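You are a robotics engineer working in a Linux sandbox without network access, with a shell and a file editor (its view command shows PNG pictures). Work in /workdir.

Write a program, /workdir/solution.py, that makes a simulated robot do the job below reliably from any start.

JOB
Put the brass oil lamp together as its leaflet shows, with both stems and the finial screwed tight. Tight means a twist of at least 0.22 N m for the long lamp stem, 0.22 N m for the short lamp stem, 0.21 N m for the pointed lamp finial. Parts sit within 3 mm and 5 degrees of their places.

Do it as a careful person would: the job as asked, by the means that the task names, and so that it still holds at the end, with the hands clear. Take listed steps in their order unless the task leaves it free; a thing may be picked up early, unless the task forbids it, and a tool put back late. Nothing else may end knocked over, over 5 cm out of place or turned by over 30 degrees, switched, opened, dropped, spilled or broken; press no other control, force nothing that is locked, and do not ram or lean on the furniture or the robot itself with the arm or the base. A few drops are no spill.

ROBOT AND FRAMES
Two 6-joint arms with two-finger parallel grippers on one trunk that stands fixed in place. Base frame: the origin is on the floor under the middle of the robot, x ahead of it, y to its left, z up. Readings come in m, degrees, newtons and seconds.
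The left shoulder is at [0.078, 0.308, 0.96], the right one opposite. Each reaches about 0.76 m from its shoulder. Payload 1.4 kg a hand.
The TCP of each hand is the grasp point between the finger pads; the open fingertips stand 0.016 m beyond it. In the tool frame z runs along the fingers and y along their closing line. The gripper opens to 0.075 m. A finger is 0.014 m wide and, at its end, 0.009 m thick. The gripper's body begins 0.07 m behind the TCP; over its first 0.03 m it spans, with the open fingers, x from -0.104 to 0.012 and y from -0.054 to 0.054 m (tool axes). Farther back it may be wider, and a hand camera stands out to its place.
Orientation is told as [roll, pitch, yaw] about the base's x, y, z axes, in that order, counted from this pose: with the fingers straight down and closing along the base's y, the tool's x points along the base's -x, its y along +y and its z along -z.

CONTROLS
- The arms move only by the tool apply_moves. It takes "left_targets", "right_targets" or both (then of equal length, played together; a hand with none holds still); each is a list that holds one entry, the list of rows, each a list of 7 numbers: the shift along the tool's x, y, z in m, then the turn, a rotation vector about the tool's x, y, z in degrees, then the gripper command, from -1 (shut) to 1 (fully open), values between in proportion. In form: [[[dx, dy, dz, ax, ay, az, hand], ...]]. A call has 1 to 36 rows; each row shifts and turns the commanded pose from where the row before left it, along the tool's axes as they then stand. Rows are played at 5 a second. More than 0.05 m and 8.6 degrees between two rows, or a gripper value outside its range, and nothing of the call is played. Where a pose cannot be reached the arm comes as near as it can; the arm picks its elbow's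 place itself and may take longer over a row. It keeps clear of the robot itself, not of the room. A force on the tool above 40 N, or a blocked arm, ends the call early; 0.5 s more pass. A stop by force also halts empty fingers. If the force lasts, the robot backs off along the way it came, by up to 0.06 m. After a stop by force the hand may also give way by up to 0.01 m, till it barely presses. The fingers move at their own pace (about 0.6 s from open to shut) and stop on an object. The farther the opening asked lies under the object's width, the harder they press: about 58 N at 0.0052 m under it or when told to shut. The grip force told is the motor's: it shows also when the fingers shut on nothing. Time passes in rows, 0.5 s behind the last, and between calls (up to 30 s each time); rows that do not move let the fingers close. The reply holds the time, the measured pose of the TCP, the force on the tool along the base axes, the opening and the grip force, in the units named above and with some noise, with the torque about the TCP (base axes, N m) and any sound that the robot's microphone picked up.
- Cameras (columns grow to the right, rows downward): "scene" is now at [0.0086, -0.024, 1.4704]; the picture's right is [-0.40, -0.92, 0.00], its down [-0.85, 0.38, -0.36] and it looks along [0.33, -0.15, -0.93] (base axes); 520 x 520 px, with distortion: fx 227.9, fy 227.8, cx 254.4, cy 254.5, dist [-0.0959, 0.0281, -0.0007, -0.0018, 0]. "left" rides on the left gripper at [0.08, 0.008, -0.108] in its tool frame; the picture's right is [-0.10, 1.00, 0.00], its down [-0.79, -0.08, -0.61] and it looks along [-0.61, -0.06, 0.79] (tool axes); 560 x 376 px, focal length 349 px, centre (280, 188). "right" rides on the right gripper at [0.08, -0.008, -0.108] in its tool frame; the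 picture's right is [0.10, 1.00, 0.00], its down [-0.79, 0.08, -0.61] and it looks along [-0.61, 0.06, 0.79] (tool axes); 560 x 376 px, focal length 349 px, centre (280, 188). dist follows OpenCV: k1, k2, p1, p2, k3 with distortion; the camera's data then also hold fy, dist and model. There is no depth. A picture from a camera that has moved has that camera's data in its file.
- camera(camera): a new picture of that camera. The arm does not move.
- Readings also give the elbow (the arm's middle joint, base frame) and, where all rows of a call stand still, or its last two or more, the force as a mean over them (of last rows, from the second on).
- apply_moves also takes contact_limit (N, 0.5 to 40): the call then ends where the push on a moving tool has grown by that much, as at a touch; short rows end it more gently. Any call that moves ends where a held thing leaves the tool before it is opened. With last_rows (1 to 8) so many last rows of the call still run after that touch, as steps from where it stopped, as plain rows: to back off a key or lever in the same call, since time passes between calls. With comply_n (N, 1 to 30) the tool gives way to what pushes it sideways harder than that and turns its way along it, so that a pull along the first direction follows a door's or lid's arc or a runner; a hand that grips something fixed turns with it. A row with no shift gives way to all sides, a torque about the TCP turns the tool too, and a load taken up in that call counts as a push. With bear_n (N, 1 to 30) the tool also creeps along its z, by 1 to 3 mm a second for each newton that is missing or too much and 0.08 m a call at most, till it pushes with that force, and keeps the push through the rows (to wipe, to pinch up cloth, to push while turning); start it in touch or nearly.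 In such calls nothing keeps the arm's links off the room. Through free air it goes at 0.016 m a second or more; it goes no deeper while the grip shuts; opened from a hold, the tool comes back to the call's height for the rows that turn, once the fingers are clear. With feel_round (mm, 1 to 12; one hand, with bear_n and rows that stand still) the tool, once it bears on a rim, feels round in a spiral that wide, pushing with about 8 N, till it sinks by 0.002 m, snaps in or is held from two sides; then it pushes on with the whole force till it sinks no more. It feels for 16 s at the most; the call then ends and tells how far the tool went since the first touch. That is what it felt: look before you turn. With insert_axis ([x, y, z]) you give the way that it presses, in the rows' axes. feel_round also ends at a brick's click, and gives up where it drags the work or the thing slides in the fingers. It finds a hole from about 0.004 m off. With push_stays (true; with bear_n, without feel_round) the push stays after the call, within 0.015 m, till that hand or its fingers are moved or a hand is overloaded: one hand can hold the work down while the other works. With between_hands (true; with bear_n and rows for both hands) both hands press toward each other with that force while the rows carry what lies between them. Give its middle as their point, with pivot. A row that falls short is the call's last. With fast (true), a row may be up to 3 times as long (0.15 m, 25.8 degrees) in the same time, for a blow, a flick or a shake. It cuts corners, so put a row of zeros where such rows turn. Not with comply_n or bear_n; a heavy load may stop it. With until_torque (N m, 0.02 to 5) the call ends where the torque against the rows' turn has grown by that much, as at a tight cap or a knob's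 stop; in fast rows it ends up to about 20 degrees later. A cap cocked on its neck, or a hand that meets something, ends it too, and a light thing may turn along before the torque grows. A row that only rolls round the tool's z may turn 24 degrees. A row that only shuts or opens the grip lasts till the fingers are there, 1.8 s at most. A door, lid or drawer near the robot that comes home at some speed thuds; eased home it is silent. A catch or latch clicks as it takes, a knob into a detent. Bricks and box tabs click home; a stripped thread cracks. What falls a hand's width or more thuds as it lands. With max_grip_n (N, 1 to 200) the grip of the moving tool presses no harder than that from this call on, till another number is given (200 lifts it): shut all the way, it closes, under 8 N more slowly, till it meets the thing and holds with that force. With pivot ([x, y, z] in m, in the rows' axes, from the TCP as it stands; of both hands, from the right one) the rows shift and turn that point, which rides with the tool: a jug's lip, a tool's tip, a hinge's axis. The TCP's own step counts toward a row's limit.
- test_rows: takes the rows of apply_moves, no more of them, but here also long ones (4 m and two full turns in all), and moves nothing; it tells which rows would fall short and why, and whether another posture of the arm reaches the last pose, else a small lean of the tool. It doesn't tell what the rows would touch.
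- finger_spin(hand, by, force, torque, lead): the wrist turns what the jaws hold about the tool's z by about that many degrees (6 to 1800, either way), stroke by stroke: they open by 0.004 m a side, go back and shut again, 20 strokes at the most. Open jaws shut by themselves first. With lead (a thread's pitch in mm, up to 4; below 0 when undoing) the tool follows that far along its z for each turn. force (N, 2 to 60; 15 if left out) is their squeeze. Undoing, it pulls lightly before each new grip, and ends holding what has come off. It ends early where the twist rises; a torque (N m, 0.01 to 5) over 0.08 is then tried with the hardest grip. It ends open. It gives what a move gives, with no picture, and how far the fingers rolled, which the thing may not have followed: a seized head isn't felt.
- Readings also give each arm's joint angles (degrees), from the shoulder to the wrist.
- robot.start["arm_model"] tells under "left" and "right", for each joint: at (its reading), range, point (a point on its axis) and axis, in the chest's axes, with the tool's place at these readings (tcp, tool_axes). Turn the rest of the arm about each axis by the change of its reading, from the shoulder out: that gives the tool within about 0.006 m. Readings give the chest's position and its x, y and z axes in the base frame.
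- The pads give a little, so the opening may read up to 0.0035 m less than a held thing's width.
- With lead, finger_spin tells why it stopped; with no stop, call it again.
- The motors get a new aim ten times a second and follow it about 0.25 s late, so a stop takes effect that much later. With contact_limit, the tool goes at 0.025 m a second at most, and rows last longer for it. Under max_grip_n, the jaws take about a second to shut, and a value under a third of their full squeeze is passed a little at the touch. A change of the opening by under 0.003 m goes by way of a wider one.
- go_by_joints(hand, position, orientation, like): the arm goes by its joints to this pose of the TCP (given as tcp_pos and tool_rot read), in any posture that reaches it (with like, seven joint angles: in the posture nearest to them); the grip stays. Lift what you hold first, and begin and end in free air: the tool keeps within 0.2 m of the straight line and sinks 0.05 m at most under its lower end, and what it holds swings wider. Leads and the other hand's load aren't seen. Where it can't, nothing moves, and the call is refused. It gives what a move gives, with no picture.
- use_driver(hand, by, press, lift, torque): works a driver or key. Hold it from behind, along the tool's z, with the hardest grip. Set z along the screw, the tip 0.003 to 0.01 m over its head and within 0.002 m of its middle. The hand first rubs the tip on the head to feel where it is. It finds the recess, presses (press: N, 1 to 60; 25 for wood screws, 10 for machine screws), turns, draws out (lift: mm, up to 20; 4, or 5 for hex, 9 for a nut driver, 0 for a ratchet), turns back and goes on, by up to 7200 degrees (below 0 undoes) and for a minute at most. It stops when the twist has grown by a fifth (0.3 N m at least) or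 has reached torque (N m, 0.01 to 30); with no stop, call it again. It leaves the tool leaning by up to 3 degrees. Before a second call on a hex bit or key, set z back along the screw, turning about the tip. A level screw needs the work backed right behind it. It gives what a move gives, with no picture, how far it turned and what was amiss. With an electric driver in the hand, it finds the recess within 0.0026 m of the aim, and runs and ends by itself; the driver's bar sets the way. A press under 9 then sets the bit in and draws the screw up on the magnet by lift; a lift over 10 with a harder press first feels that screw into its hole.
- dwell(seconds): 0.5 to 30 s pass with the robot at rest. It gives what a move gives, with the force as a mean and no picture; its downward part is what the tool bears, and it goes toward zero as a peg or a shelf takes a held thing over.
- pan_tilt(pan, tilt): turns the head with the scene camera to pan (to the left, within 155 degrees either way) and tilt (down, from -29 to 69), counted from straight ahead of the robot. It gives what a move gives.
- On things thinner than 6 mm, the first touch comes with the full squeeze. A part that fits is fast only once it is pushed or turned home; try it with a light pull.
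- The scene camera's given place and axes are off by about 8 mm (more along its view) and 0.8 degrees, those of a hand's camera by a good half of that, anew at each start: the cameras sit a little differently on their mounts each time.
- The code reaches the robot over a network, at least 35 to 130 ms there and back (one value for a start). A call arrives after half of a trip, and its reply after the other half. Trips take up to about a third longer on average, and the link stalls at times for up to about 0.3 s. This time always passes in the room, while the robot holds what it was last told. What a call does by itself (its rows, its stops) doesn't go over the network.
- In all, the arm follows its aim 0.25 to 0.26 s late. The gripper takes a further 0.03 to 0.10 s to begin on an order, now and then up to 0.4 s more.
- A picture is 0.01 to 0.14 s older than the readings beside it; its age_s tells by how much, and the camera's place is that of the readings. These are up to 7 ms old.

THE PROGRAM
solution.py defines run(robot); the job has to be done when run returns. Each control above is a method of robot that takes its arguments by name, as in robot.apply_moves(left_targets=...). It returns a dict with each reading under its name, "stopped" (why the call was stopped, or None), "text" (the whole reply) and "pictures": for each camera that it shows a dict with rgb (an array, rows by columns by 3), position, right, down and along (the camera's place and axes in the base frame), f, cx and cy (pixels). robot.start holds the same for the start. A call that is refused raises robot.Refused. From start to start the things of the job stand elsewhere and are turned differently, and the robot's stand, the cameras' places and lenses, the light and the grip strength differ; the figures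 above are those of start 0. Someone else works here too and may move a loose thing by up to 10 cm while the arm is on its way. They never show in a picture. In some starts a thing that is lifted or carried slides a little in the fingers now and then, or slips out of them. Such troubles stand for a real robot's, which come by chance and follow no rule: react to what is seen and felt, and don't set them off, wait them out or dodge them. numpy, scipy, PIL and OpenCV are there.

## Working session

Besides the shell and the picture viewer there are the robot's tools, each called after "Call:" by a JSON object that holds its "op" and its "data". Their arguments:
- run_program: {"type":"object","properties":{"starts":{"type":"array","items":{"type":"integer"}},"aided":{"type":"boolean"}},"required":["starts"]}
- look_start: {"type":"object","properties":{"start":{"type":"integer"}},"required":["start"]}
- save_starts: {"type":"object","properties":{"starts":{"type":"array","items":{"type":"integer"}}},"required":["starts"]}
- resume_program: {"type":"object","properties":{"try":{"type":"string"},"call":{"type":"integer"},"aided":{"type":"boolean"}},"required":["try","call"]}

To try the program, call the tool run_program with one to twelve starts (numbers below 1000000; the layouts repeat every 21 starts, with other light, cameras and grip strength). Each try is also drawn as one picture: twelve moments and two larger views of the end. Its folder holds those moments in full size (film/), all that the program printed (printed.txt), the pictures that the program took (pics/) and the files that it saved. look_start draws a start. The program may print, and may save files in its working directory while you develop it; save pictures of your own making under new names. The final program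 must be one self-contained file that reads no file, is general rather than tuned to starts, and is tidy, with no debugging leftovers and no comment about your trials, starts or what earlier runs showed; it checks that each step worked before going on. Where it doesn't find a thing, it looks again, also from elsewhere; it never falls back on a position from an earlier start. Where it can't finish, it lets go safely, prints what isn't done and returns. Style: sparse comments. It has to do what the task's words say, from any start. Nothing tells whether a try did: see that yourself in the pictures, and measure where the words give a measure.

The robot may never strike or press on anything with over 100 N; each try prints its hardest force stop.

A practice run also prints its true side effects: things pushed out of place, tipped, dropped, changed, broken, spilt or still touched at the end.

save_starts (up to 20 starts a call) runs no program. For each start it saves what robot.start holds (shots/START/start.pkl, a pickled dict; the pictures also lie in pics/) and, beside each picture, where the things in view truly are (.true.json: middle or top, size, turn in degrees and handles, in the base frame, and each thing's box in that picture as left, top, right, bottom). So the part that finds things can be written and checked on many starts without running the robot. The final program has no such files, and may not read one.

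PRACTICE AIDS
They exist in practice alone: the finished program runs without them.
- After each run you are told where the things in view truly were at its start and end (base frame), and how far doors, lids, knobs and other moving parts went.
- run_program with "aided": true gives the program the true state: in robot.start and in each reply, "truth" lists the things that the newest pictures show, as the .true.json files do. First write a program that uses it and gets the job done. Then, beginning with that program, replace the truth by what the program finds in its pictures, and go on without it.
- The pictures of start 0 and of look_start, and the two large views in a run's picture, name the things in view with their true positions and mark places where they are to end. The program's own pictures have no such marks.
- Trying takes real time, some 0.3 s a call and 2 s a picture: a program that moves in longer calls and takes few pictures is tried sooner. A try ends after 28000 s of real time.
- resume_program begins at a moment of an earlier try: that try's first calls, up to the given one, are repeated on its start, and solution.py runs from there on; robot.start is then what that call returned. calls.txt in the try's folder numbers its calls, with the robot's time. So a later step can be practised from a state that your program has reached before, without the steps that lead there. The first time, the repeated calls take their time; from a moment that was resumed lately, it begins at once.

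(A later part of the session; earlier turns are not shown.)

```bash
cd /workdir/dev; cat track.py finder.py
```

```text
from motion import *

# The edge of one finger as its hand's camera sees it, from the outer base round the tip; y counts from the pad.
FINGER = np.array([(9.6, 27.1, -69.5), (7.7, 6.6, -15.3), (6.7, 2.3, 13.2), (5.3, 0, 13.5), (-7.3, 0, 13),
                   (-44, 0, -40.7)]) / 1000
RAIL = np.array([(10, -80, -63), (10, 80, -63), (10, 80, -100), (10, -80, -100)]) / 1000
FINGER_BALLS = np.array([(3, 2.5, 11, 3.5), (-4, 2.5, 11, 3.5), (3, 3.5, 3, 4), (-11, 3.5, 3, 4), (2, 4.5, -7, 5),
                         (-20, 4.5, -7, 5), (1, 6, -18, 6), (-30, 6, -18, 6), (0, 9, -31, 9), (-20, 8, -31, 8),
                         (-40, 8, -31, 8), (-2, 12, -48, 12), (-28, 11, -48, 11), (-53, 11, -48, 11),
                         (-2, 15, -63, 12), (-70, 12, -62, 12)]) / 1000
BODY_BALLS = np.array([(x, y, -80, 18) for x in (-88, -48, -5) for y in (-38, 0, 38)]
                      + [(-44, 0, z, 32) for z in (-115, -150, -185)]
                      + [(x, 0, -108, 10) for x in (10, 32, 54)]) / 1000
CAMERA_BALL = 0.024


class Estimate:
    """All that is uncertain, with its covariance."""

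    def __init__(self):
        self.x, self.P = np.zeros(0), np.zeros((0, 0))

    def add(self, sigma):
        slot = np.arange(len(sigma)) + len(self.x)
        self.x, self.P = np.r_[self.x, np.zeros(len(slot))], np.pad(self.P, (0, len(slot)))
        self.reset(slot, sigma)
        return slot

    def reset(self, slot, sigma):
        self.x[slot] = self.P[slot] = self.P[:, slot] = 0
        self.loosen(slot, sigma)

    def loosen(self, slot, sigma):
        self.P[slot, slot] += np.square(sigma)

    def step(self, prior, info, J, r, weight, scale):
        """Moves x so that the residuals r + J dx shrink, sparing outliers; returns the new information."""
        dx = np.zeros(len(self.x))
        for spread in (4, 2, 1, 1):
            w = weight / (1 + ((r + J @ dx) / (spread * scale)) ** 2)
            H = J.T @ (J * w[:, None]) + info
            dx = np.linalg.solve(H, -J.T @ (w * r) - info @ (self.x - prior))
        self.x = self.x + dx
        return H


def twists(point, axes):
    """Twists about the origin for shifts along the axes and turns about them through the point."""
    return np.block([[axes, np.cross(point, axes.T).T], [np.zeros((3, 3)), axes]])


class Frame:
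    """An uncertain pose that rides on a parent."""

    def __init__(self, estimate):
        self.estimate, self.slot = estimate, estimate.add(np.ones(6))
        self.parent, self.origin, self.axes = None, np.zeros(3), np.eye(3)

    def carrier(self):
        if self.parent is None:
            return np.zeros(3), np.eye(3), np.zeros((6, len(self.estimate.x)))
        return self.parent.state()

    def attach(self, parent, p, R, shift, tilt):
        self.parent = parent
        at, axes, _ = self.carrier()
        self.origin, self.axes = (p - at) @ axes, axes.T @ R
        self.estimate.reset(self.slot, np.r_[np.ones(3) * shift, np.ones(3) * np.radians(tilt)])

    def state(self):
        """Place, axes, and the twist that each number of the estimate gives them."""
        p, R, T = self.carrier()
        x = self.estimate.x[self.slot]
        p, R = p + R @ (self.origin + self.axes @ x[:3]), R @ self.axes
        T[:, self.slot] = twists(p, R)
        return p, R @ turn(x[3:]), T


class Part(Frame):
    """A part of the lamp; its frame lies where the fingers take it."""

    def __init__(self, estimate, shape):
        super().__init__(estimate)
        self.shape, self.axis, self.known, self.mounted = shape, UP, False, False

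    def put(self, parent, body, shift, tilt):
        self.attach(parent, body.at(self.shape.grip), np.eye(3), shift, tilt)
        self.axis, self.known = body.axis, True

    def loosen(self, shift, tilt=0.0):
        self.estimate.loosen(self.slot, np.r_[np.ones(3) * shift, np.ones(3) * np.radians(tilt)])

    def body(self):
        p, R, _ = self.state()
        return Body(self.shape, p - self.shape.grip * R @ self.axis, R @ self.axis)

    @property
    def whole(self):
        """The part that stands for all that is fixed together with this one."""
        return self.parent if self.mounted else self

    @property
    def found(self):
        return self.known and (self.parent.known if isinstance(self.parent, Part) else True)


class Limb:
    """An arm as it truly stands: its readings corrected for joint offsets, sag and the place of its stand."""

    SAG = np.radians([0, 0.03, 0.15, 0.22, 0.28, 0])

    def __init__(self, start, name, estimate):
        self.name, self.estimate = name, estimate
        model = start['arm_model'][name]
        self.chain = Chain(model, np.array(start['chest position']))
        self.offsets = estimate.add(np.radians([1.0, 1.0, 1.3, 2.5, 2.5, 3.5]))
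        self.play = estimate.add(np.ones(6))
        self.sag = estimate.add(np.radians([0.001, 0.03, 0.06, 0.12, 0.15, 0.001]))
        self.stand = estimate.add([0.008, 0.006, 0.005, 0.008, 0.016, 0.0002])
        self.held, self.camera_fitted = None, False
        self.note(start)
        view = View(start['pictures'][name])
        axes = Rotation.from_matrix(np.array(model['tool_axes']).T).as_matrix()
        self.mount = (view.eye - start[name + '_tcp_pos']) @ axes, axes.T @ view.R
        self.camera = Frame(estimate)
        p, R = self.pose()
        self.camera.attach(self, p + R @ self.mount[0], R @ self.mount[1], 0.005, 0.45)

    @property
    def payload(self):
        return 0.8 * self.held.shape.mass if self.held else 0.0

    def note(self, reply):
        self.reading = {key[len(self.name) + 1:]: np.array(value, float) for key, value in reply.items()
                        if key.startswith(self.name + '_')}
        self.opening = float(self.reading['opening'])
        R = Rotation.from_euler('xyz', self.reading['tool_rot'], degrees=True).as_matrix() @ TOOL_DOWN
        self.joints = self.chain.inverse(self.reading['tcp_pos'], R)[0]

    def note_view(self, view):
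        R = view.R @ self.mount[1].T
        self.joints = self.chain.inverse(view.eye - R @ self.mount[0], R)[0]
        self.estimate.reset(self.play, np.radians([0.08, 0.06, 0.08] + [0.2 if self.held else 0.1] * 3))

    def errors(self, joints):
        x = self.estimate.x
        return x[self.offsets] + x[self.play] + (self.SAG + x[self.sag]) * self.chain.loads(joints, self.payload)

    def truly(self, joints):
        """The true pose of the tool and the joints' places and axes, at these readings."""
        p, R, points, axes = self.chain.forward(joints + self.errors(joints))
        x, base = self.estimate.x[self.stand], self.chain.base
        tilt = turn(x[3:])
        return (p - base) @ tilt.T + base + x[:3], tilt @ R, (points - base) @ tilt.T + base + x[:3], axes @ tilt.T

    def pose(self):
        return self.truly(self.joints)[:2]

    def solve(self, p, R):
        """The readings at which the tool truly has this pose, and their least distance in degrees from a limit."""
        x, base = self.estimate.x[self.stand], self.chain.base
        tilt = turn(x[3:])
        joints, short = self.chain.inverse((p - base - x[:3]) @ tilt + base, tilt.T @ R)
        joints = joints - self.errors(joints - self.errors(joints))
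        slack = np.degrees(np.minimum(joints - self.chain.low, self.chain.high - joints)).min(axis=-1)
        return joints, np.minimum(slack, np.minimum(-1000 * short, np.degrees(joints[..., 2] - LEAST_BEND) - 3))

    def state(self):
        p, R, points, axes = self.truly(self.joints)
        T = np.zeros((6, len(self.estimate.x)))
        T[:, self.offsets] = T[:, self.play] = np.c_[np.cross(points, axes), axes].T
        T[:, self.sag] = T[:, self.offsets] * self.chain.loads(self.joints, self.payload)
        T[:, self.stand] = twists(self.chain.base, np.eye(3))
        return p, R, T

    def balls(self, joints, opening):
        """Centres and radii of balls that fill the fingers, the gripper and the arm."""
        p, R, points, axes = self.truly(joints)
        finger = FINGER_BALLS + [0, opening / 2, 0, 0]
        eye = self.mount[0] + self.mount[1] @ (self.estimate.x[self.camera.slot[:3]] - [0, 0, 0.004])
        tool = np.vstack([finger, finger * [1, -1, 1, 1], BODY_BALLS, [*eye, CAMERA_BALL]])
        shoulder, elbow, knuckle, wrist = np.moveaxis(points[..., 1:5, :], -2, 0)
        motor = wrist + 0.065 * np.cross(unit(wrist - knuckle), axes[..., 1, :])
        crank = elbow + 0.058 * np.cross(unit(knuckle - elbow), axes[..., 1, :])
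        links = np.stack([motor] + [knuckle + s * (crank - knuckle) for s in np.linspace(0, 1, 6)]
                         + [elbow + s * (shoulder - elbow) for s in (0, 0.25, 0.5)], axis=-2)
        centres = np.concatenate([p[..., None, :] + tool[:, :3] @ np.swapaxes(R, -1, -2), links], axis=-2)
        return centres, np.r_[tool[:, 3], [0.04] * 6, [0.05] * 4]

    def fingers(self):
        p, R = self.pose()
        return [p + ((FINGER + [0, self.opening / 2, 0]) * [1, side, 1]) @ R.T for side in (-1, 1)]
from track import *


class Sight:
    """Finds the parts in pictures and keeps the estimate in line with what the cameras show."""

    def __init__(self, robot, estimate, arms):
        self.robot, self.estimate, self.arms = robot, estimate, arms
        self.parts = [Part(estimate, shape) for shape in LEAFLET_ORDER]
        self.head = Frame(estimate)
        self.head.attach(None, np.zeros(3), np.eye(3), [0.006, 0.006, 0.01], 0.8)
        self.top = Frame(estimate)
        self.on_table = self.on_bare = self.off_leaflet = self.sides = self.walls = None
        self.toppled = False

    @property
    def table(self):
        return self.top.origin[2] + self.estimate.x[self.top.slot[2]]

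    def take(self, name):
        picture = self.robot.camera(camera=name)['pictures'][name]
        return self.prepare(View(picture), name)

    def prepare(self, view, name):
        """Puts the view at its estimated pose and marks what the arms hide."""
        if name in self.arms:
            self.arms[name].note_view(view)
            view.camera = self.arms[name].camera
        else:
            self.head.origin, self.head.axes = view.eye, view.R
            view.camera = self.head
        view.eye, view.R, _ = view.camera.state()
        for arm in self.arms.values():
            if arm.name == name:
                for finger in arm.fingers():
                    px = view.project(np.vstack([finger, 2 * finger[5] - finger[4], 1.5 * finger[0] - finger[1] / 2]))
                    cv2.fillPoly(view.hidden, [np.round(px).astype(np.int32)], 1)
                p, R = arm.pose()
                cv2.fillPoly(view.hidden, [np.round(view.project(p + RAIL @ R.T)).astype(np.int32)], 2)
                view.hidden[:] = cv2.dilate(view.hidden, np.ones((7, 7), np.uint8))
        for arm in self.arms.values():
            if arm.name != name:
                centres, radii = arm.balls(arm.joints, arm.opening)
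                depths = (centres - view.eye) @ view.R[:, 2]
                for px, radius, depth in zip(view.project(centres), radii, depths):
                    if depth > 0.05 and view.inside(px, -200):
                        cv2.circle(view.hidden, (int(px[0]), int(px[1])), int(view.f * (radius + 0.006) / depth), 2, -1)
        return view

    def outlines(self, view, parts):
        """For each part in view: its outline's pixels and normals, and how they move with the estimate."""
        view.eye, view.R, moves = view.camera.state()
        arm = view.camera.parent
        if arm:
            p, R = arm.pose()
            view.jaws = p, R[:, 1], arm.opening / 2
        bodies = {part: part.body() for part in parts}
        cover = view.mask(bodies.values())
        found = {}
        for part in parts:
            pts, px, normals = view.outline(bodies[part], cover)
            if len(pts) >= 6:
                found[part] = px, normals, view.slopes(pts, px, normals) @ (part.state()[2] - moves)
        return found

    def spread(self, J):
        return np.sqrt(np.max(np.sum((J @ self.estimate.P) * J, axis=1)))

    def fit(self, view, parts):
        """Fits the estimate to the parts' edges; returns each part's share of fitting edge, and the information."""
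        estimate = self.estimate
        prior, info = estimate.x.copy(), np.linalg.inv(estimate.P)
        found = self.outlines(view, parts)
        if not found:
            return {}, info
        spread = {part: self.spread(J) for part, (_, _, J) in found.items()}
        if min(spread.values()) > 6:
            px, normals, J = (np.vstack(column) for column in zip(*found.values()))
            shift = view.best_shift(px, normals, min(3 * np.median(list(spread.values())), 75))
            estimate.step(prior, info, J, -normals @ shift, np.full(len(J), 2 / len(J)), 100)
            found = self.outlines(view, parts)
        if max(spread.values()) > 2.5 and found:
            rows = []
            for part, (px, normals, J) in found.items():
                reach = np.clip(3 * spread.get(part, 0), 2, 18 if min(spread.values()) > 6 else 40)
                rows.append((J, -normals @ view.best_shift(px, normals, reach), np.full(len(J), min(0.05, 2 / len(J)))))
            estimate.step(prior, info, *(np.concatenate(column) for column in zip(*rows)), 3)
        support, H = {}, info
        for reach in (8, 6, 4, 3, 2.5) if max(spread.values()) > 2.5 else (5, 3, 2.5):
            rows, support = [], {}
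            for part, (px, normals, J) in self.outlines(view, parts).items():
                offset, ok = view.edges(px, normals, reach)
                weight = min(1, 30 / len(px)) * (4.5 / reach) ** 2
                rows.append((J[ok], -offset[ok], np.full(ok.sum(), weight)))
                support[part] = np.mean(ok * np.exp(-(offset / 1.4) ** 2)), len(px)
            if rows:
                H = estimate.step(prior, info, *(np.concatenate(column) for column in zip(*rows)), reach / 4)
        return support, H

    def match(self, view, fresh=()):
        """Updates the estimate from a view, and forgets loose parts that are not in their places.

        Returns each part's share of fitting edge, or None if a held part does not fit.
        """
        estimate, arm = self.estimate, view.camera.parent
        x, P, parts = estimate.x, estimate.P, [part for part in self.parts if part.found]
        while True:
            for shaken in (False, True) if arm else (False,):
                estimate.x, estimate.P = x.copy(), P.copy()
                if shaken:
                    estimate.loosen(arm.play, np.radians([0.2, 0.2, 0.3, 0.7, 0.7, 0.7]))
                support, H = self.fit(view, parts)
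                view.support = support  #dev
                totals = {}
                for part, (share, n) in support.items():
                    totals[part.whole] = totals.get(part.whole, 0) + np.array([share * n, n])
                lack = {part: (0.55 if part in fresh else 0.4) - good / n for part, (good, n) in totals.items()}
                missed = [part for part in sorted(lack, key=lack.get) if lack[part] > 0]
                if not missed:
                    if shaken: say('      shaken')  #dev
                    P = np.linalg.inv(H)
                    estimate.P = (P + P.T) / 2
                    view.eye, view.R, _ = view.camera.state()
                    return {part: share for part, (share, n) in support.items() if n >= 16}
            estimate.x, estimate.P, worst = x, P, missed[-1]
            say('      miss', [(p.shape.name, totals[p], p in fresh) for p in missed])  #dev
            if arm and arm.held in missed:
                return None
            if (worst in fresh or totals[worst][1] >= 20 and lack[worst] > 0.12) and worst.parent is self.top:
                worst.known = False
            parts = [part for part in parts if part.whole is not worst]

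    def look(self, name):
        """Takes a picture; returns for each part in it the share of its outline that is where it should be."""
        view, arm, fresh = self.take(name), self.arms.get(name), []
        e0, R0 = view.eye, view.R  #dev
        if arm and not arm.camera_fitted:
            arm.camera_fitted = self.fit_fingers(view)
        seen = self.match(view)
        if arm and arm.held and (seen or {}).get(arm.held, 0) < 0.5:
            seen = self.reseat(view, arm)
        last_places = {part: part.body() for part in self.parts if part.parent}
        if seen is not None and (fresh := self.search(view)):
            seen = self.match(view, fresh)
        for part in fresh:
            if not part.known and part in last_places:
                self.suppose(part, last_places[part])
        log_look(self, view, name, e0, R0, fresh)  #dev
        return seen or {}

    def reseat(self, view, arm):
        """Finds a held part anew, which may have slid or swivelled between the fingers."""
        part, before, (p, R) = arm.held, arm.held.body(), arm.pose()
        view.eye, view.R, _ = view.camera.state()
        evidence, tries = self.evidence(view, part), []
        for swivel in np.arange(-66, 67, 6):
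            T = turn(np.radians(swivel) * R[:, 1])
            body = Body(part.shape, p + T @ (before.base - p), T @ before.axis)
            gain, _, shift = view.best_cover(evidence, [body], np.array([12, 80]))
            body.base += view.R[:, :2] @ shift * ((p - view.eye) @ view.R[:, 2]) / view.f
            tries.append((gain * (1 - abs(swivel) / 600), body))
        for body in (max(tries, key=lambda item: item[0])[1], before):
            part.put(arm, body, 0.005, 5)
            seen = self.match(view)
            say('      reseat', (body.base - before.base) * 1000, angle(body.axis, before.axis), (seen or {}).get(part))  #dev
            if seen and seen.get(part, 0) > 0.5:
                return seen
        part.put(arm, before, 0.005, 5)

    def fit_fingers(self, view):
        """Finds how a hand's camera sits on its mount, from the outline of the open fingers."""
        estimate, arm = self.estimate, view.camera.parent
        pts, normals = [], []
        for side, finger in zip((1, -1), arm.fingers()):
            px = view.project(finger)
            for k, n in enumerate((24, 16, 2, 6, 24)):
                pts += list(finger[k] + (np.arange(n)[:, None] + 1) / (n + 1) * (finger[k + 1] - finger[k]))
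                normals += [side * unit(px[k + 1] - px[k])[::-1] * [1, -1]] * n
        pts, normals = np.array(pts), np.array(normals)
        prior, info, slot = estimate.x.copy(), np.linalg.inv(estimate.P), view.camera.slot
        grid = np.stack(np.meshgrid(*[np.arange(-n, n + 1, n / 10) / 1000 for n in (16, 16, 20)]), -1).reshape(-1, 3)
        px = view.project((pts - (grid @ view.R.T)[:, None]).reshape(-1, 3)).reshape(len(grid), -1, 2)
        light = cv2.GaussianBlur(view.tone.sum(axis=2), (0, 0), 2)
        contrast = view.sample(light, px + 2 * normals) - view.sample(light, px - 2 * normals)
        estimate.x[slot[:3]] += grid[np.clip(contrast, -2, 2).sum(axis=1).argmax()]
        for reach in (8, 6, 4, 3, 2, 2):
            view.eye, view.R, moves = view.camera.state()
            px = view.project(pts)
            offset, ok = view.edges(px, normals, reach, dark=True)
            J = view.slopes(pts, px, normals) @ (arm.state()[2] - moves)
            H = estimate.step(prior, info, J[ok], -offset[ok], np.full(ok.sum(), 1.6 / reach ** 2), reach / 4)
        if np.mean(ok & (np.abs(offset) < 1)) < 0.55:
            estimate.x = prior
            return False
        estimate.P = np.linalg.inv(H)
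        return True

    def stand(self, part, body, shift, view=None):
        """Takes a part to rest on the table, where a view shows it."""
        part.put(self.top, body, [shift, shift, 1e-4 if body.upright else 0.001], 0.03 if body.upright else [1, 1, 12])
        if view:
            for _, _, J in self.outlines(view, [part]).values():
                self.estimate.P = np.linalg.inv(np.linalg.inv(self.estimate.P) + J.T @ J / len(J))

    def suppose(self, part, body):
        """Marks a part as lost; the arms still keep clear of where it may be."""
        self.stand(part, body, 0.1)
        part.known = False

    def group(self, part, body):
        """The body together with all that is mounted on it."""
        riders = [other for other in self.parts if other.parent is part and other.known]
        return [body] + [Body(other.shape, body.at(other.origin[2] + part.shape.grip - other.shape.grip), body.axis)
                         for other in riders]

    def lay(self, view, evidence, part, axis, box):
        """The place on the table within a box of the picture where a part explains the most brass, and how much."""
        shape = part.shape
        level = shape.resting(self.table * UP, axis).at(shape.middle)[2]
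        centre = box[:2] + box[2:] / 2

        def body():
            return Body(shape, view.on_level(centre, level)[0] - shape.middle * axis, axis)

        if view.rays(centre)[0, 2] > -0.05:
            return 0, None
        for reach in (box[2:] // 2 + 3, np.array([3, 3]), np.array([3, 3])):
            gain, area, shift = view.best_cover(evidence, self.group(part, body()), reach)
            centre = centre + shift
        if gain <= 0.3 * area or np.hypot(*body().base[:2]) > 1.0:
            return 0, None
        return gain, body()

    def evidence(self, view, but=None):
        """1 for brass and -1 for anything else, 0 where a known part or an arm is."""
        cover = view.mask([part.body() for part in self.parts if part.found and part is not but])
        return (2 * view.brass - 1) * (cv2.dilate(cover, np.ones((3, 3), np.uint8)) + view.hidden == 0)

    def candidates(self, view, parts):
        """Ways to explain brass that no known part explains, the best first."""
        evidence = self.evidence(view)
        solid = cv2.morphologyEx((evidence > 0).astype(np.uint8), cv2.MORPH_OPEN, np.ones((3, 3), np.uint8))
        _, _, boxes, centres = cv2.connectedComponentsWithStats(solid)
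        found = []
        for box, spot in zip(boxes[1:], view.on_level(centres, self.table + 0.02)[1:]):
            area = box[4] * (np.linalg.norm(spot - view.eye) / view.f) ** 2
            if np.hypot(*spot[:2]) > 1.1 or (self.on_table and self.on_table(spot) < -0.1):
                continue
            for part in parts:
                if area > 0.25 * part.shape.radius ** 2 + 1e-4:
                    for axis in part.shape.rests if self.toppled else [UP]:
                        gain, body = self.lay(view, evidence, part, axis, box[:4])
                        if body and (not self.on_table or self.on_table(body.at(part.shape.middle)) > -0.012):
                            found.append((gain * (1 if body.upright else 0.9), part, body))
        return sorted(found, key=lambda item: -item[0])

    def search(self, view):
        """Looks in a view for the parts whose places are not known; returns those that it found."""
        fresh = []
        while lost := [part for part in self.parts if not part.known]:
            found = self.candidates(view, lost)
            if not found:
                break
            _, part, body = found[0]
            self.stand(part, body, 0.1, view)
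            fresh.append(part)
        return fresh

    def first_sight(self, view):
        """Finds the table's height and extent and the parts on it, in a view from the head."""
        foot, dish = self.parts[:2]
        tries = []
        for height in np.arange(0.6, 0.91, 0.025):
            self.top.attach(None, height * UP, np.eye(3), [1e-5, 1e-5, 0.03], 0.001)
            foot.known = dish.known = False
            total = []
            for part in (dish, foot):
                for gain, _, body in self.candidates(view, [part])[:1]:
                    self.stand(part, body, 0.01)
                    total.append((gain, body.base))
            if len(total) == 2:
                tries.append((total[0][0] + total[1][0], height, total[0][1], total[1][1]))
        foot.known = dish.known = False
        if not tries:
            return False
        _, height, a, b = max(tries, key=lambda item: item[0])
        self.top.attach(None, height * UP, np.eye(3), [1e-5, 1e-5, 0.03], 0.001)
        prior, fits = self.estimate.x.copy(), []
        for spots in ((a, b), (b, a)):
            for part, spot in zip((foot, dish), spots):
                self.stand(part, Body(part.shape, spot), 0.1, view)
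            fits.append((sum(share for share, _ in self.fit(view, [foot, dish])[0].values()), spots))
            self.estimate.x = prior.copy()
        for part, spot in zip((foot, dish), max(fits, key=lambda item: item[0])[1]):
            self.stand(part, Body(part.shape, spot), 0.1, view)
        if len(self.match(view)) < 2:
            foot.known = dish.known = False
            return False
        self.map_table(view)
        self.match(view, self.search(view))
        return True

    def map_table(self, view):
        """Maps the table top by the colour round the parts, and the pale leaflet that stands on it."""
        view.eye, view.R, _ = view.camera.state()
        ground = Plan.points(self.table)
        px = view.project(ground.reshape(-1, 3)).reshape(*ground.shape[:2], 2)
        colour = np.log(view.sample(cv2.GaussianBlur(view.rgb, (0, 0), 1.2), px) + 4)
        gap = np.min([part.body().gap(ground) for part in self.parts if part.known], axis=0)
        near = (gap > 0.015) & (gap < 0.04)
        green = colour[..., 1] - colour[..., 0]
        green -= np.percentile(green[near], 75)
        shown = view.inside(px, 2) & (ground[..., 0] > 0.15) & (view.sample(view.hidden, px) == 0)
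        bare = Plan.patch((green > -0.04) & shown, near)
        top, sides = Plan.rectangle(bare | (gap < 0.01))
        sides = sides[np.argsort(np.ptp(ground[top] @ sides.T, axis=0))]
        self.sides = sides * np.sign(sides @ self.parts[0].body().base)[:, None]
        self.walls = (ground[top] @ self.sides.T).max(axis=0) + [0, 0.2]
        pale = shown & (green < -0.05) & (green > -0.2) & (view.sample(view.brass, px) < 0.3)
        pale &= (Plan(top).depth > 0.02) & (colour.mean(axis=2) > np.median(colour[bare]) - 0.2)
        pale = Plan.patch(pale, top)
        corners, eye = np.argwhere(pale), (view.eye[:2] - Plan.CORNER) / Plan.CELL
        leaflet = Plan.hull(np.vstack([corners, 2 * corners - eye])) if len(corners) > 100 else pale
        self.on_table, self.off_leaflet = Plan(top & ~leaflet), Plan(~leaflet)
        self.on_bare = Plan(top & ~leaflet & ~Plan.patch(top & (green < -0.5), top, 7))

    def fixed_gap(self, points):
        """Distances from the table, the leaflet, which leans back, and the walls behind the table and past its end."""
        height = points[..., 2] - self.table
        leaflet = self.off_leaflet(points - 0.3 * np.minimum(height, 0.25)[..., None] * self.sides[0])
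        walls = (self.walls - points @ self.sides.T).min(axis=-1)
        return np.minimum.reduce([height, np.maximum(leaflet, height - 0.3), walls])


class Plan:
    """An area seen from above; called with points, it tells how far inside they lie."""

    CELL, CORNER, SIZE = 0.005, np.array([-0.3, -1.0]), np.array([290, 400])

    def __init__(self, area):
        self.depth = (ndimage.distance_transform_edt(area) - ndimage.distance_transform_edt(~area)) * self.CELL

    @classmethod
    def points(cls, z):
        xy = np.moveaxis(np.indices(cls.SIZE), 0, -1) * cls.CELL + cls.CORNER
        return np.dstack([xy, np.full(cls.SIZE, z)])

    @classmethod
    def hull(cls, cells):
        corners = cv2.convexHull(cells[:, ::-1].astype(np.int32))
        return cv2.fillConvexPoly(np.zeros(cls.SIZE, np.uint8), corners, 1) > 0

    @classmethod
    def rectangle(cls, area):
        """The rectangle round an area that runs along most of its edge, and the directions of its sides."""
        edge = np.argwhere(area & ~ndimage.binary_erosion(area))
        a = np.radians(np.arange(0, 90, 0.5))
        axes = np.array([[np.cos(a), np.sin(a)], [-np.sin(a), np.cos(a)]]).transpose(2, 0, 1)
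        turned = edge @ axes.transpose(0, 2, 1)
        low, high = turned.min(axis=1, keepdims=True), turned.max(axis=1, keepdims=True)
        k = np.exp(-np.minimum(turned - low, high - turned).min(axis=2) / 2).sum(axis=1).argmax()
        return cls.hull(np.where([[0, 0], [0, 1], [1, 1], [1, 0]], high[k], low[k]) @ axes[k]), np.c_[axes[k], [0, 0]]

    @staticmethod
    def patch(area, where, width=3):
        """The connected piece of an area, without its thin bits, that has most in common with another."""
        labels = ndimage.label(ndimage.binary_opening(area, np.ones((width, width))))[0]
        return labels == 1 + np.bincount(labels[where], minlength=2)[1:].argmax()

    def __call__(self, points):
        cell = np.clip(np.round((points[..., :2] - self.CORNER) / self.CELL).astype(int), 0, self.SIZE - 1)
        return self.depth[cell[..., 0], cell[..., 1]]
```

```bash
cd /workdir/dev; cat hands.py main.py devlog.py devrun.py e3.py off.py
```

```text
from finder import *


class Trouble(Exception):
    """A step did not work; it may be tried again."""


class NoWay(Trouble):
    """The arm cannot get to a pose."""


class Lost(Trouble):
    """A step cannot be done."""


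class Arm(Limb):
    """Moves one arm through true poses."""

    def __init__(self, robot, name, estimate):
        super().__init__(robot.start, name, estimate)
        self.robot, self.aim, self.grip = robot, self.joints, 1.0
        self.lead = np.zeros(6)
        self.calibrated, self.held_at = False, 0.0
        side = np.sign(self.chain.base[1])
        self.home = self.chain.base + [0.12, 0.19 * side, 0.02], attitude(50 * side, 10)

    def drive(self, path, **options):
        """Plays a row for each set of joint readings; tells whether a stop that was asked for came."""
        path = path + self.lead
        path += np.maximum(LEAST_BEND - path[:, 2:3], 0) * [0, -0.49, 1, -0.51, 0, 0]
        corners = np.vstack([self.aim, np.clip(path, self.chain.low + 0.01, self.chain.high - 0.01)])
        path = np.vstack([np.linspace(a, b, int(n) + 2)[1:]
                          for a, b, n in zip(corners, corners[1:], self.paces(corners, 0.04, 8))])
        p, R = self.chain.forward(np.vstack([self.aim, path]))[:2]
        back = np.swapaxes(R[:-1], 1, 2)
        rows = np.c_[np.einsum('nij,nj->ni', back, np.diff(p, axis=0)), np.degrees(rotvec(back @ R[1:])),
                     np.full(len(path), self.grip)]
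        for k in range(0, len(rows), 36):
            try:
                reply = self.robot.apply_moves(**{self.name + '_targets': [rows[k:k + 36].tolist()]}, **options)
            except self.robot.Refused as refusal:
                raise NoWay(f'a move was refused: {refusal}') from refusal
            self.note(reply)
            self.reply = reply  #dev
            self.aim = path[k:k + 36][-1]
            if 'out of reach' in reply['text'] and np.ptp(p, axis=0).max() > 0.001:
                self.aim = self.joints
                raise NoWay('the arm fell short')
            if reply['stopped']:
                self.aim = self.joints
                if 'as far along as the tool got' in reply['stopped']:
                    way = np.linspace(corners[0], corners[-1], 200)
                    off = np.linalg.norm(self.chain.forward(way)[0] - self.reading['tcp_pos'], axis=1)
                    self.aim = self.aim + (1 - GIVE / max(GIVE, off.min())) * (way[off.argmin()] - self.aim)
                if 'by as much as was asked' in reply['stopped'] or 'by the amount asked' in reply['stopped']:
                    return True
                raise Trouble(reply['stopped'])
        return False

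    def rest(self, rows=8):
        self.drive([self.aim - self.lead] * rows)

    def paces(self, corners, step, turn_step):
        """How many steps lie between each set of joint readings and the next."""
        p, R = self.chain.forward(corners)[:2]
        turns = np.maximum(np.linalg.norm(rotvec(R[1:] @ np.swapaxes(R[:-1], 1, 2)), axis=1),
                           np.abs(np.diff(corners, axis=0)).max(axis=1) / 1.5)
        return np.maximum(np.linalg.norm(np.diff(p, axis=0), axis=1) / step, np.degrees(turns) / turn_step)

    def spaced(self, corners, step=0.03, turn_step=7.0):
        """Joint readings along straight stretches between corners, eased at both ends."""
        corners = np.array(corners)
        s = np.linspace(0, len(corners) - 1, 20 * len(corners))
        fine = np.column_stack([np.interp(s, np.arange(len(corners)), column) for column in corners.T])
        done = np.r_[0, np.cumsum(self.paces(fine, step, turn_step) + 1e-9)]
        n = int(done[-1]) + 2
        pace = np.cumsum(np.minimum(1, 0.4 * np.minimum(np.arange(n + 1) + 1, n + 1 - np.arange(n + 1))))
        return np.column_stack([np.interp(pace * done[-1] / pace[-1], done, column) for column in fine.T])

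    def line(self, p, R, step=0.015, **options):
        return self.drive(self.solve(*between(self.pose(), (p, R), step, 4))[0], **options)

    def through(self, points, R):
        self.drive(self.solve(np.array(points), R)[0])

    def shift(self, by, step=0.003, **options):
        """Moves the aim from where it is, so that the push on whatever is touched stays the same."""
        p, R = self.aimed()
        shares = np.linspace(0, 1, max(5, int(np.linalg.norm(by) / step) + 2))[1:, None]
        self.drive(self.solve(p + shares * by, R)[0], **options)

    def aimed(self):
        return self.truly(self.aim - self.lead)[:2]

    def catch_up(self):
        """In free air, takes the aim anew from the readings if the robot has changed it."""
        aimed, reached = self.chain.forward(np.array([self.aim, self.joints]))[1]
        if not self.held and np.linalg.norm(rotvec(aimed @ reached.T)) > np.radians(2.5):
            say('CATCH UP', np.degrees(self.aim - self.joints))  #dev
            self.aim = self.joints
        self.lead = np.zeros(6)

    def nudge(self, p, R):
        """Goes to a pose nearby, allowing for how far the arm has come to rest off its aim."""
        self.lead = np.clip(self.lead + 0.75 * (self.aim - self.lead - self.joints), -0.12, 0.12)
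        self.drive(self.spaced([self.aim - self.lead, self.solve(p, R)[0]], 0.012, 4))

    def settle(self, p, R):
        for _ in range(4):
            if np.linalg.norm(self.pose()[0] - p) < 0.0015:
                return
            self.nudge(p, R)
        if np.linalg.norm(self.pose()[0] - p) > 0.005:
            raise NoWay('the hand does not come to its place')

    def jaws(self, opening, force=200):
        """Opens to a width in m, or shuts on whatever is there with a force."""
        self.grip = np.clip(2 * opening / FULL_OPENING - 1, -1, 1)
        self.drive([self.aim - self.lead] * 2, max_grip_n=force)


class Room:
    """Knows what the arms must keep clear of, and finds ways round it."""

    TRUNK = 0.16, 0.42, 0.98

    def __init__(self, sight):
        self.sight, self.random = sight, np.random.default_rng(1)

    def gaps(self, arm, joints, opening, target=None, load=True, without=()):
        """The least distance between the arm with its load and anything else, for each set of joint readings."""
        centres, radii = arm.balls(joints, opening)
        fingers = np.arange(len(radii)) < 2 * len(FINGER_BALLS)
        trunk = np.max(np.where([0, 1, 0], np.abs(centres), centres) - self.TRUNK, axis=-1)
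        trunk[..., -4:] = 1
        gap = self.sight.fixed_gap(centres) - radii
        if target:
            gap += 3 * fingers * np.maximum(gap - 0.003, 0)  # fingertips need less room over the table
        gap = np.minimum(gap, trunk - radii)
        bodies = {part: part.body() for part in self.sight.parts
                  if part.parent and part is not arm.held and part not in without}
        for part, body in bodies.items():
            gap = np.minimum(gap, body.gap(centres) - radii + (part is target) * fingers)
        gap = gap.min(axis=-1)
        if arm.held and load:
            p, R = arm.pose()
            skin = (arm.held.body().skin() - p) @ R
            p, R = arm.truly(joints)[:2]
            skin = p[..., None, :] + skin @ np.swapaxes(R, -1, -2)
            gap = np.minimum(gap, self.sight.fixed_gap(skin).min(axis=-1))
            for body in bodies.values():
                gap = np.minimum(gap, body.gap(skin).min(axis=-1) - 0.002)
        return gap

    def route(self, arm, goal, margin):
        """Corners of a free way from the arm's readings to the goal, or None."""
        ends = np.array([arm.joints, goal])
        end_gaps, end_places = self.gaps(arm, ends, arm.opening), arm.chain.forward(ends)[0]

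        def clear(joints):
            away = np.linalg.norm(arm.chain.forward(joints)[0][:, None] - end_places, axis=2)
            return self.gaps(arm, joints, arm.opening) > np.minimum(margin, (end_gaps + 0.3 * away).min(axis=1)) - 0.006

        @cache
        def free(a, b):
            return clear(arm.spaced(nodes[[a, b]], 0.012, 5)).all()

        nodes = ends
        if free(0, 1):
            return ends
        n = 700
        blend, spread = np.clip(self.random.uniform(-0.4, 1.4, (n, 1)), 0, 1), self.random.uniform(0.15, 1, (n, 1))
        p, R = arm.truly(ends[0] + blend * (goal - ends[0]))[:2]
        vias, slack = arm.solve(p + self.random.normal(1.1 * UP, 1, (n, 3)) * 0.13 * spread,
                                turn(self.random.normal(0, 0.25, (n, 3)) * spread) @ R)
        nodes = np.vstack([ends, vias[(slack > 2) & clear(vias)][:350]])
        cost = np.sum(((nodes[:, None] - nodes) * [1, 1, 1, 0.5, 0.5, 0.3]) ** 2, axis=2) + 0.02
        for _ in range(150):
            way, ahead = [0], dijkstra(cost, indices=1, return_predecessors=True)[1]
            while way[-1] != 1 and ahead[0] >= 0:
                way.append(ahead[way[-1]])
            blocked = [(a, b) for a, b in zip(way, way[1:]) if not free(a, b)]
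            for a, b in blocked:
                cost[a, b] = cost[b, a] = np.inf
            if way[-1] == 1 and not blocked:
                corners = [0]
                while corners[-1] != 1:
                    corners.append(next(b for b in way[::-1] if free(corners[-1], b)))
                return nodes[corners]
        say('NOWAY', end_gaps * 1000, len(nodes), np.degrees(ends)); self.failed = ends, margin  #dev

    def go(self, arm, p, R):
        goal, slack = arm.solve(p, R)
        if slack < 0:
            raise NoWay('a pose is out of reach')
        for share in (1, 0.6):
            corners = self.route(arm, goal, share * (0.025 if arm.calibrated else 0.05))
            if corners is not None:
                arm.catch_up()
                return arm.drive(arm.spaced([arm.aim, *corners[1:]]))
        raise NoWay('there is no free way for the arm')

    def retreat(self, arm):
        """Draws a hand a little way off, in the direction with the most room."""
        p, R = arm.aimed()
        ways = unit([-R[:, 2], UP - R[:, 2], UP, UP + toward(0), toward(0), toward(90), toward(-90)])
        points = p + ways[:, None] * np.linspace(0.01, 0.06, 6)[:, None]
        joints, slack = arm.solve(points, R)
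        room = np.minimum(self.gaps(arm, joints, arm.opening), 0.02 + np.minimum(slack, 0) / 300)
        arm.through(points[np.argmax(room.mean(axis=1) + room.min(axis=1))], R)
def run(robot):
    job = Job(robot)
    try:
        job.build()
    except Exception as trouble:
        print('Stopped:', trouble)
    if job.sight.on_table:
        job.stand_down()
    missing = [part.shape.name for part in job.parts[1:] if not part.mounted]
    print('Not mounted: ' + ', '.join(missing) if missing else 'The lamp is put together.')
import pickle, os, time, traceback, sys, types
np.set_printoptions(precision=1, suppress=True, linewidth=200)
TRUE = {'lamp foot':0,'round drip dish':1,'long lamp stem':2,'ribbed lamp bead':3,'short lamp stem':4,'spouted oil dish':5,'pointed lamp finial':6}
LOGF = open('log.txt', 'w')
def say(*a):
    print(*a, file=LOGF, flush=True)
class Recorder:
    def __init__(self, robot):
        self.r, self.start, self.Refused, self.n, self.truth, self.last = robot, robot.start, robot.Refused, 0, {}, robot.start
        self.calls = []
    def __getattr__(self, k):
        f = getattr(self.r, k)
        def call(**kw):
            r = f(**kw); self.n += 1; self.last = r
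            for t in r.get('truth') or []:
                if t['name'] in TRUE:
                    old = self.truth.get(TRUE[t['name']]); self.truth[TRUE[t['name']]] = t
                    if old and np.linalg.norm(np.subtract(old['centre'], t['centre'])) > 0.008 and old['foot_top_z'][0] < 0.732 and t['foot_top_z'][0] < 0.732:
                        say('  [%d] TRUE MOVE' % self.n, t['name'], old['centre'], t['centre'], t['tilt'])
            self.calls.append((k, kw, {a: b for a, b in r.items() if a not in ('pictures', 'truth')}, dict(self.truth)))
            if r.get('stopped'): say('  [%d] %s stopped: %s' % (self.n, k, r['stopped'][:150]))
            tx = r.get('text', '')
            for line in tx.split('\n'):
                if any(w in line.lower() for w in ('sound', 'heard', 'thud', 'crack', 'click', 'short of', 'fell short')): say('  [%d] TEXT' % self.n, line[:200])
            return r
        return call
def draw(S, v, name):
    im = np.clip(v.rgb[:, :, ::-1] * 1.4, 0, 255).astype(np.uint8).copy()
    for part, (px, n, J) in S.outlines(v, [p for p in S.parts if p.found]).items():
        off, ok = v.edges(px, n, 3)
        for p, o, k in zip(px, off, ok):
            cv2.circle(im, (int(round(p[0])), int(round(p[1]))), 0, (0, 255, 0) if k and abs(o) < 0.8 else ((255, 255, 0) if k else (0, 0, 255)), -1)
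    cv2.imwrite(name + '.jpg', im, [cv2.IMWRITE_JPEG_QUALITY, 92])
def log_look(S, v, name, e0, R0, fresh):
    say('[%d] look' % S.robot.n, name, (v.eye - e0) * 1000, np.degrees(rotvec(v.R @ R0.T)), ' '.join('%s %.2f/%d' % (p.shape.name[:4], a, n) for p, (a, n) in v.support.items()), ['FRESH ' + p.shape.name for p in fresh] or '')
    draw(S, v, 'd%03d' % S.robot.n)
def state(J, tag, arm):
    r = arm.reading; p, R = arm.pose(); a, A = arm.aimed()
    say('[%d] %s t=%.0f' % (J.robot.n, tag, arm.reply['time_s']), 'tcp', p * 1000, 'aim-', (a - p) * 1000, np.degrees(rotvec(A @ R.T)), 'F', r['force'], 'M', r['moment'].tolist(), 'op %.1f' % (arm.opening * 1000), 'g', r['grasp_force'])
def true_of(J, part):
    t = J.robot.truth.get(J.parts.index(part))
    return t and (t['centre'], t['yaw'], t['tilt'])
def tell(J, *parts):
    for p in parts:
        b = p.body(); say('     ', b.shape.name, 'mid', b.at(b.shape.height / 2) * 1000, 'tilt', np.degrees(b.axis[:2]), p.known, 'true', true_of(J, p))
def in_hand(J, arm):
    b = arm.held.body(); p, R = arm.pose(); say('      in hand', (b.at(b.shape.grip) - p) @ R * 1000, 'lean %.1f side %.1f' % (np.degrees(np.arctan2(-(b.axis @ R)[0], -(b.axis @ R)[2])), np.degrees((b.axis @ R)[1])), 'op %.1f' % (arm.opening * 1000))
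def checkpoint(self, name):
    robot = self.robot; say('CHECKPOINT', name, robot.n)
    for o in (self, self.sight, *self.arms.values()): o.robot = None
    pickle.dump((robot.n, self), open(name + '.pkl', 'wb'))
    for o in (self, self.sight, *self.arms.values()): o.robot = robot
def load(robot, path):
    n, self = pickle.load(open(path, 'rb')); robot.n = n
    for o in (self, self.sight, *self.arms.values()): o.robot = robot
    return self
def main(robot):
    J = robot.job = Job(robot); J.build(); J.stand_down(); print('DONE t=%.0f' % J.arms['right'].reply['time_s'])
def run(robot):
    robot = Recorder(robot)
    m = sys.modules['sol'] = types.ModuleType('sol'); m.__dict__.update(globals())
    for c in list(globals().values()):
        if isinstance(c, type) and c.__module__ == __name__: c.__module__ = 'sol'
    try: main(robot)
    except Exception as e: say('EXC', repr(e), [(f.name, f.lineno) for f in traceback.extract_tb(e.__traceback__)]); print('EXC', repr(e)[:100]); 'job' in vars(robot) and checkpoint(robot.job, 'exc')
    pickle.dump(robot.calls, open('calls.pkl', 'wb'))
RNG = np.random.default_rng(); _drive = Arm.drive; DROPS = {}
def drive(self, path, **options):
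    stack = [f.name for f in traceback.extract_stack()]
    if self.held and stack[-2] == 'go' and stack[-3] == 'hover' and not DROPS.get(self.held.shape.name) and RNG.random() < 0.5 and len(path) > 8:
        DROPS[self.held.shape.name] = 1
        k = int(RNG.uniform(0.1, 0.65) * len(path)) + 1
        _drive(self, path[:k]); b = self.held.body()
        say('<TRUE MOVE inject', self.held.shape.name, (b.base * 1000).round())
        self.grip = 1.0; _drive(self, path[k - 1:k].repeat(2, 0)); self.grip = -1.0
        return _drive(self, path[k - 1:])
    return _drive(self, path, **options)
Arm.drive = drive
import sys,types,pickle,os,time,numpy as np
os.chdir('/tmp')
m=sys.modules['sol']=types.ModuleType('sol'); exec(compile(open('/workdir/solution.py').read(),'solution.py','exec'),m.__dict__)
from sol import *
m.say=print
def ld(run,name):
    import glob
    n,J=pickle.load(open(glob.glob(f'/workdir/runs/{run}*/{name}.pkl')[0],'rb')); return J
def fake_hold(J,part,arm=None,slide=0):
    arm=arm or J.arms['right']
    way,ease=J.grasp(arm,part,part.body(),J.mounting_leans(arm,part))
    body=part.body(); p,R=hold(body,*way)
    arm.joints=arm.aim=arm.solve(p,R)[0]; arm.opening=part.shape.width
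    body.base-=slide*UP
    part.put(arm,body,0.0007,0.7); arm.held=part
    arm.joints=arm.aim=arm.solve(p+0.035*UP,R)[0]
    return arm,way,ease
import json,glob
from PIL import Image
class Pics:
    n=0; truth={}
    def __init__(s,run): s.d=glob.glob(f'/workdir/runs/{run}*/pics')[0]
    def pic(s,k):
        f=glob.glob(f'{s.d}/{k:03d}_*.png')[0]; j=json.load(open(f[:-3]+'json')); j['rgb']=np.array(Image.open(f).convert('RGB')); return f.split('_')[-1][:-4],j
    def camera(s,camera):
        name,j=s.pic(s.n); assert name==camera; return {'pictures':{name:j}}
    def look(s,J,k):
        s.n=k; J.robot=J.sight.robot=s; return J.sight.look(s.pic(k)[0])
```

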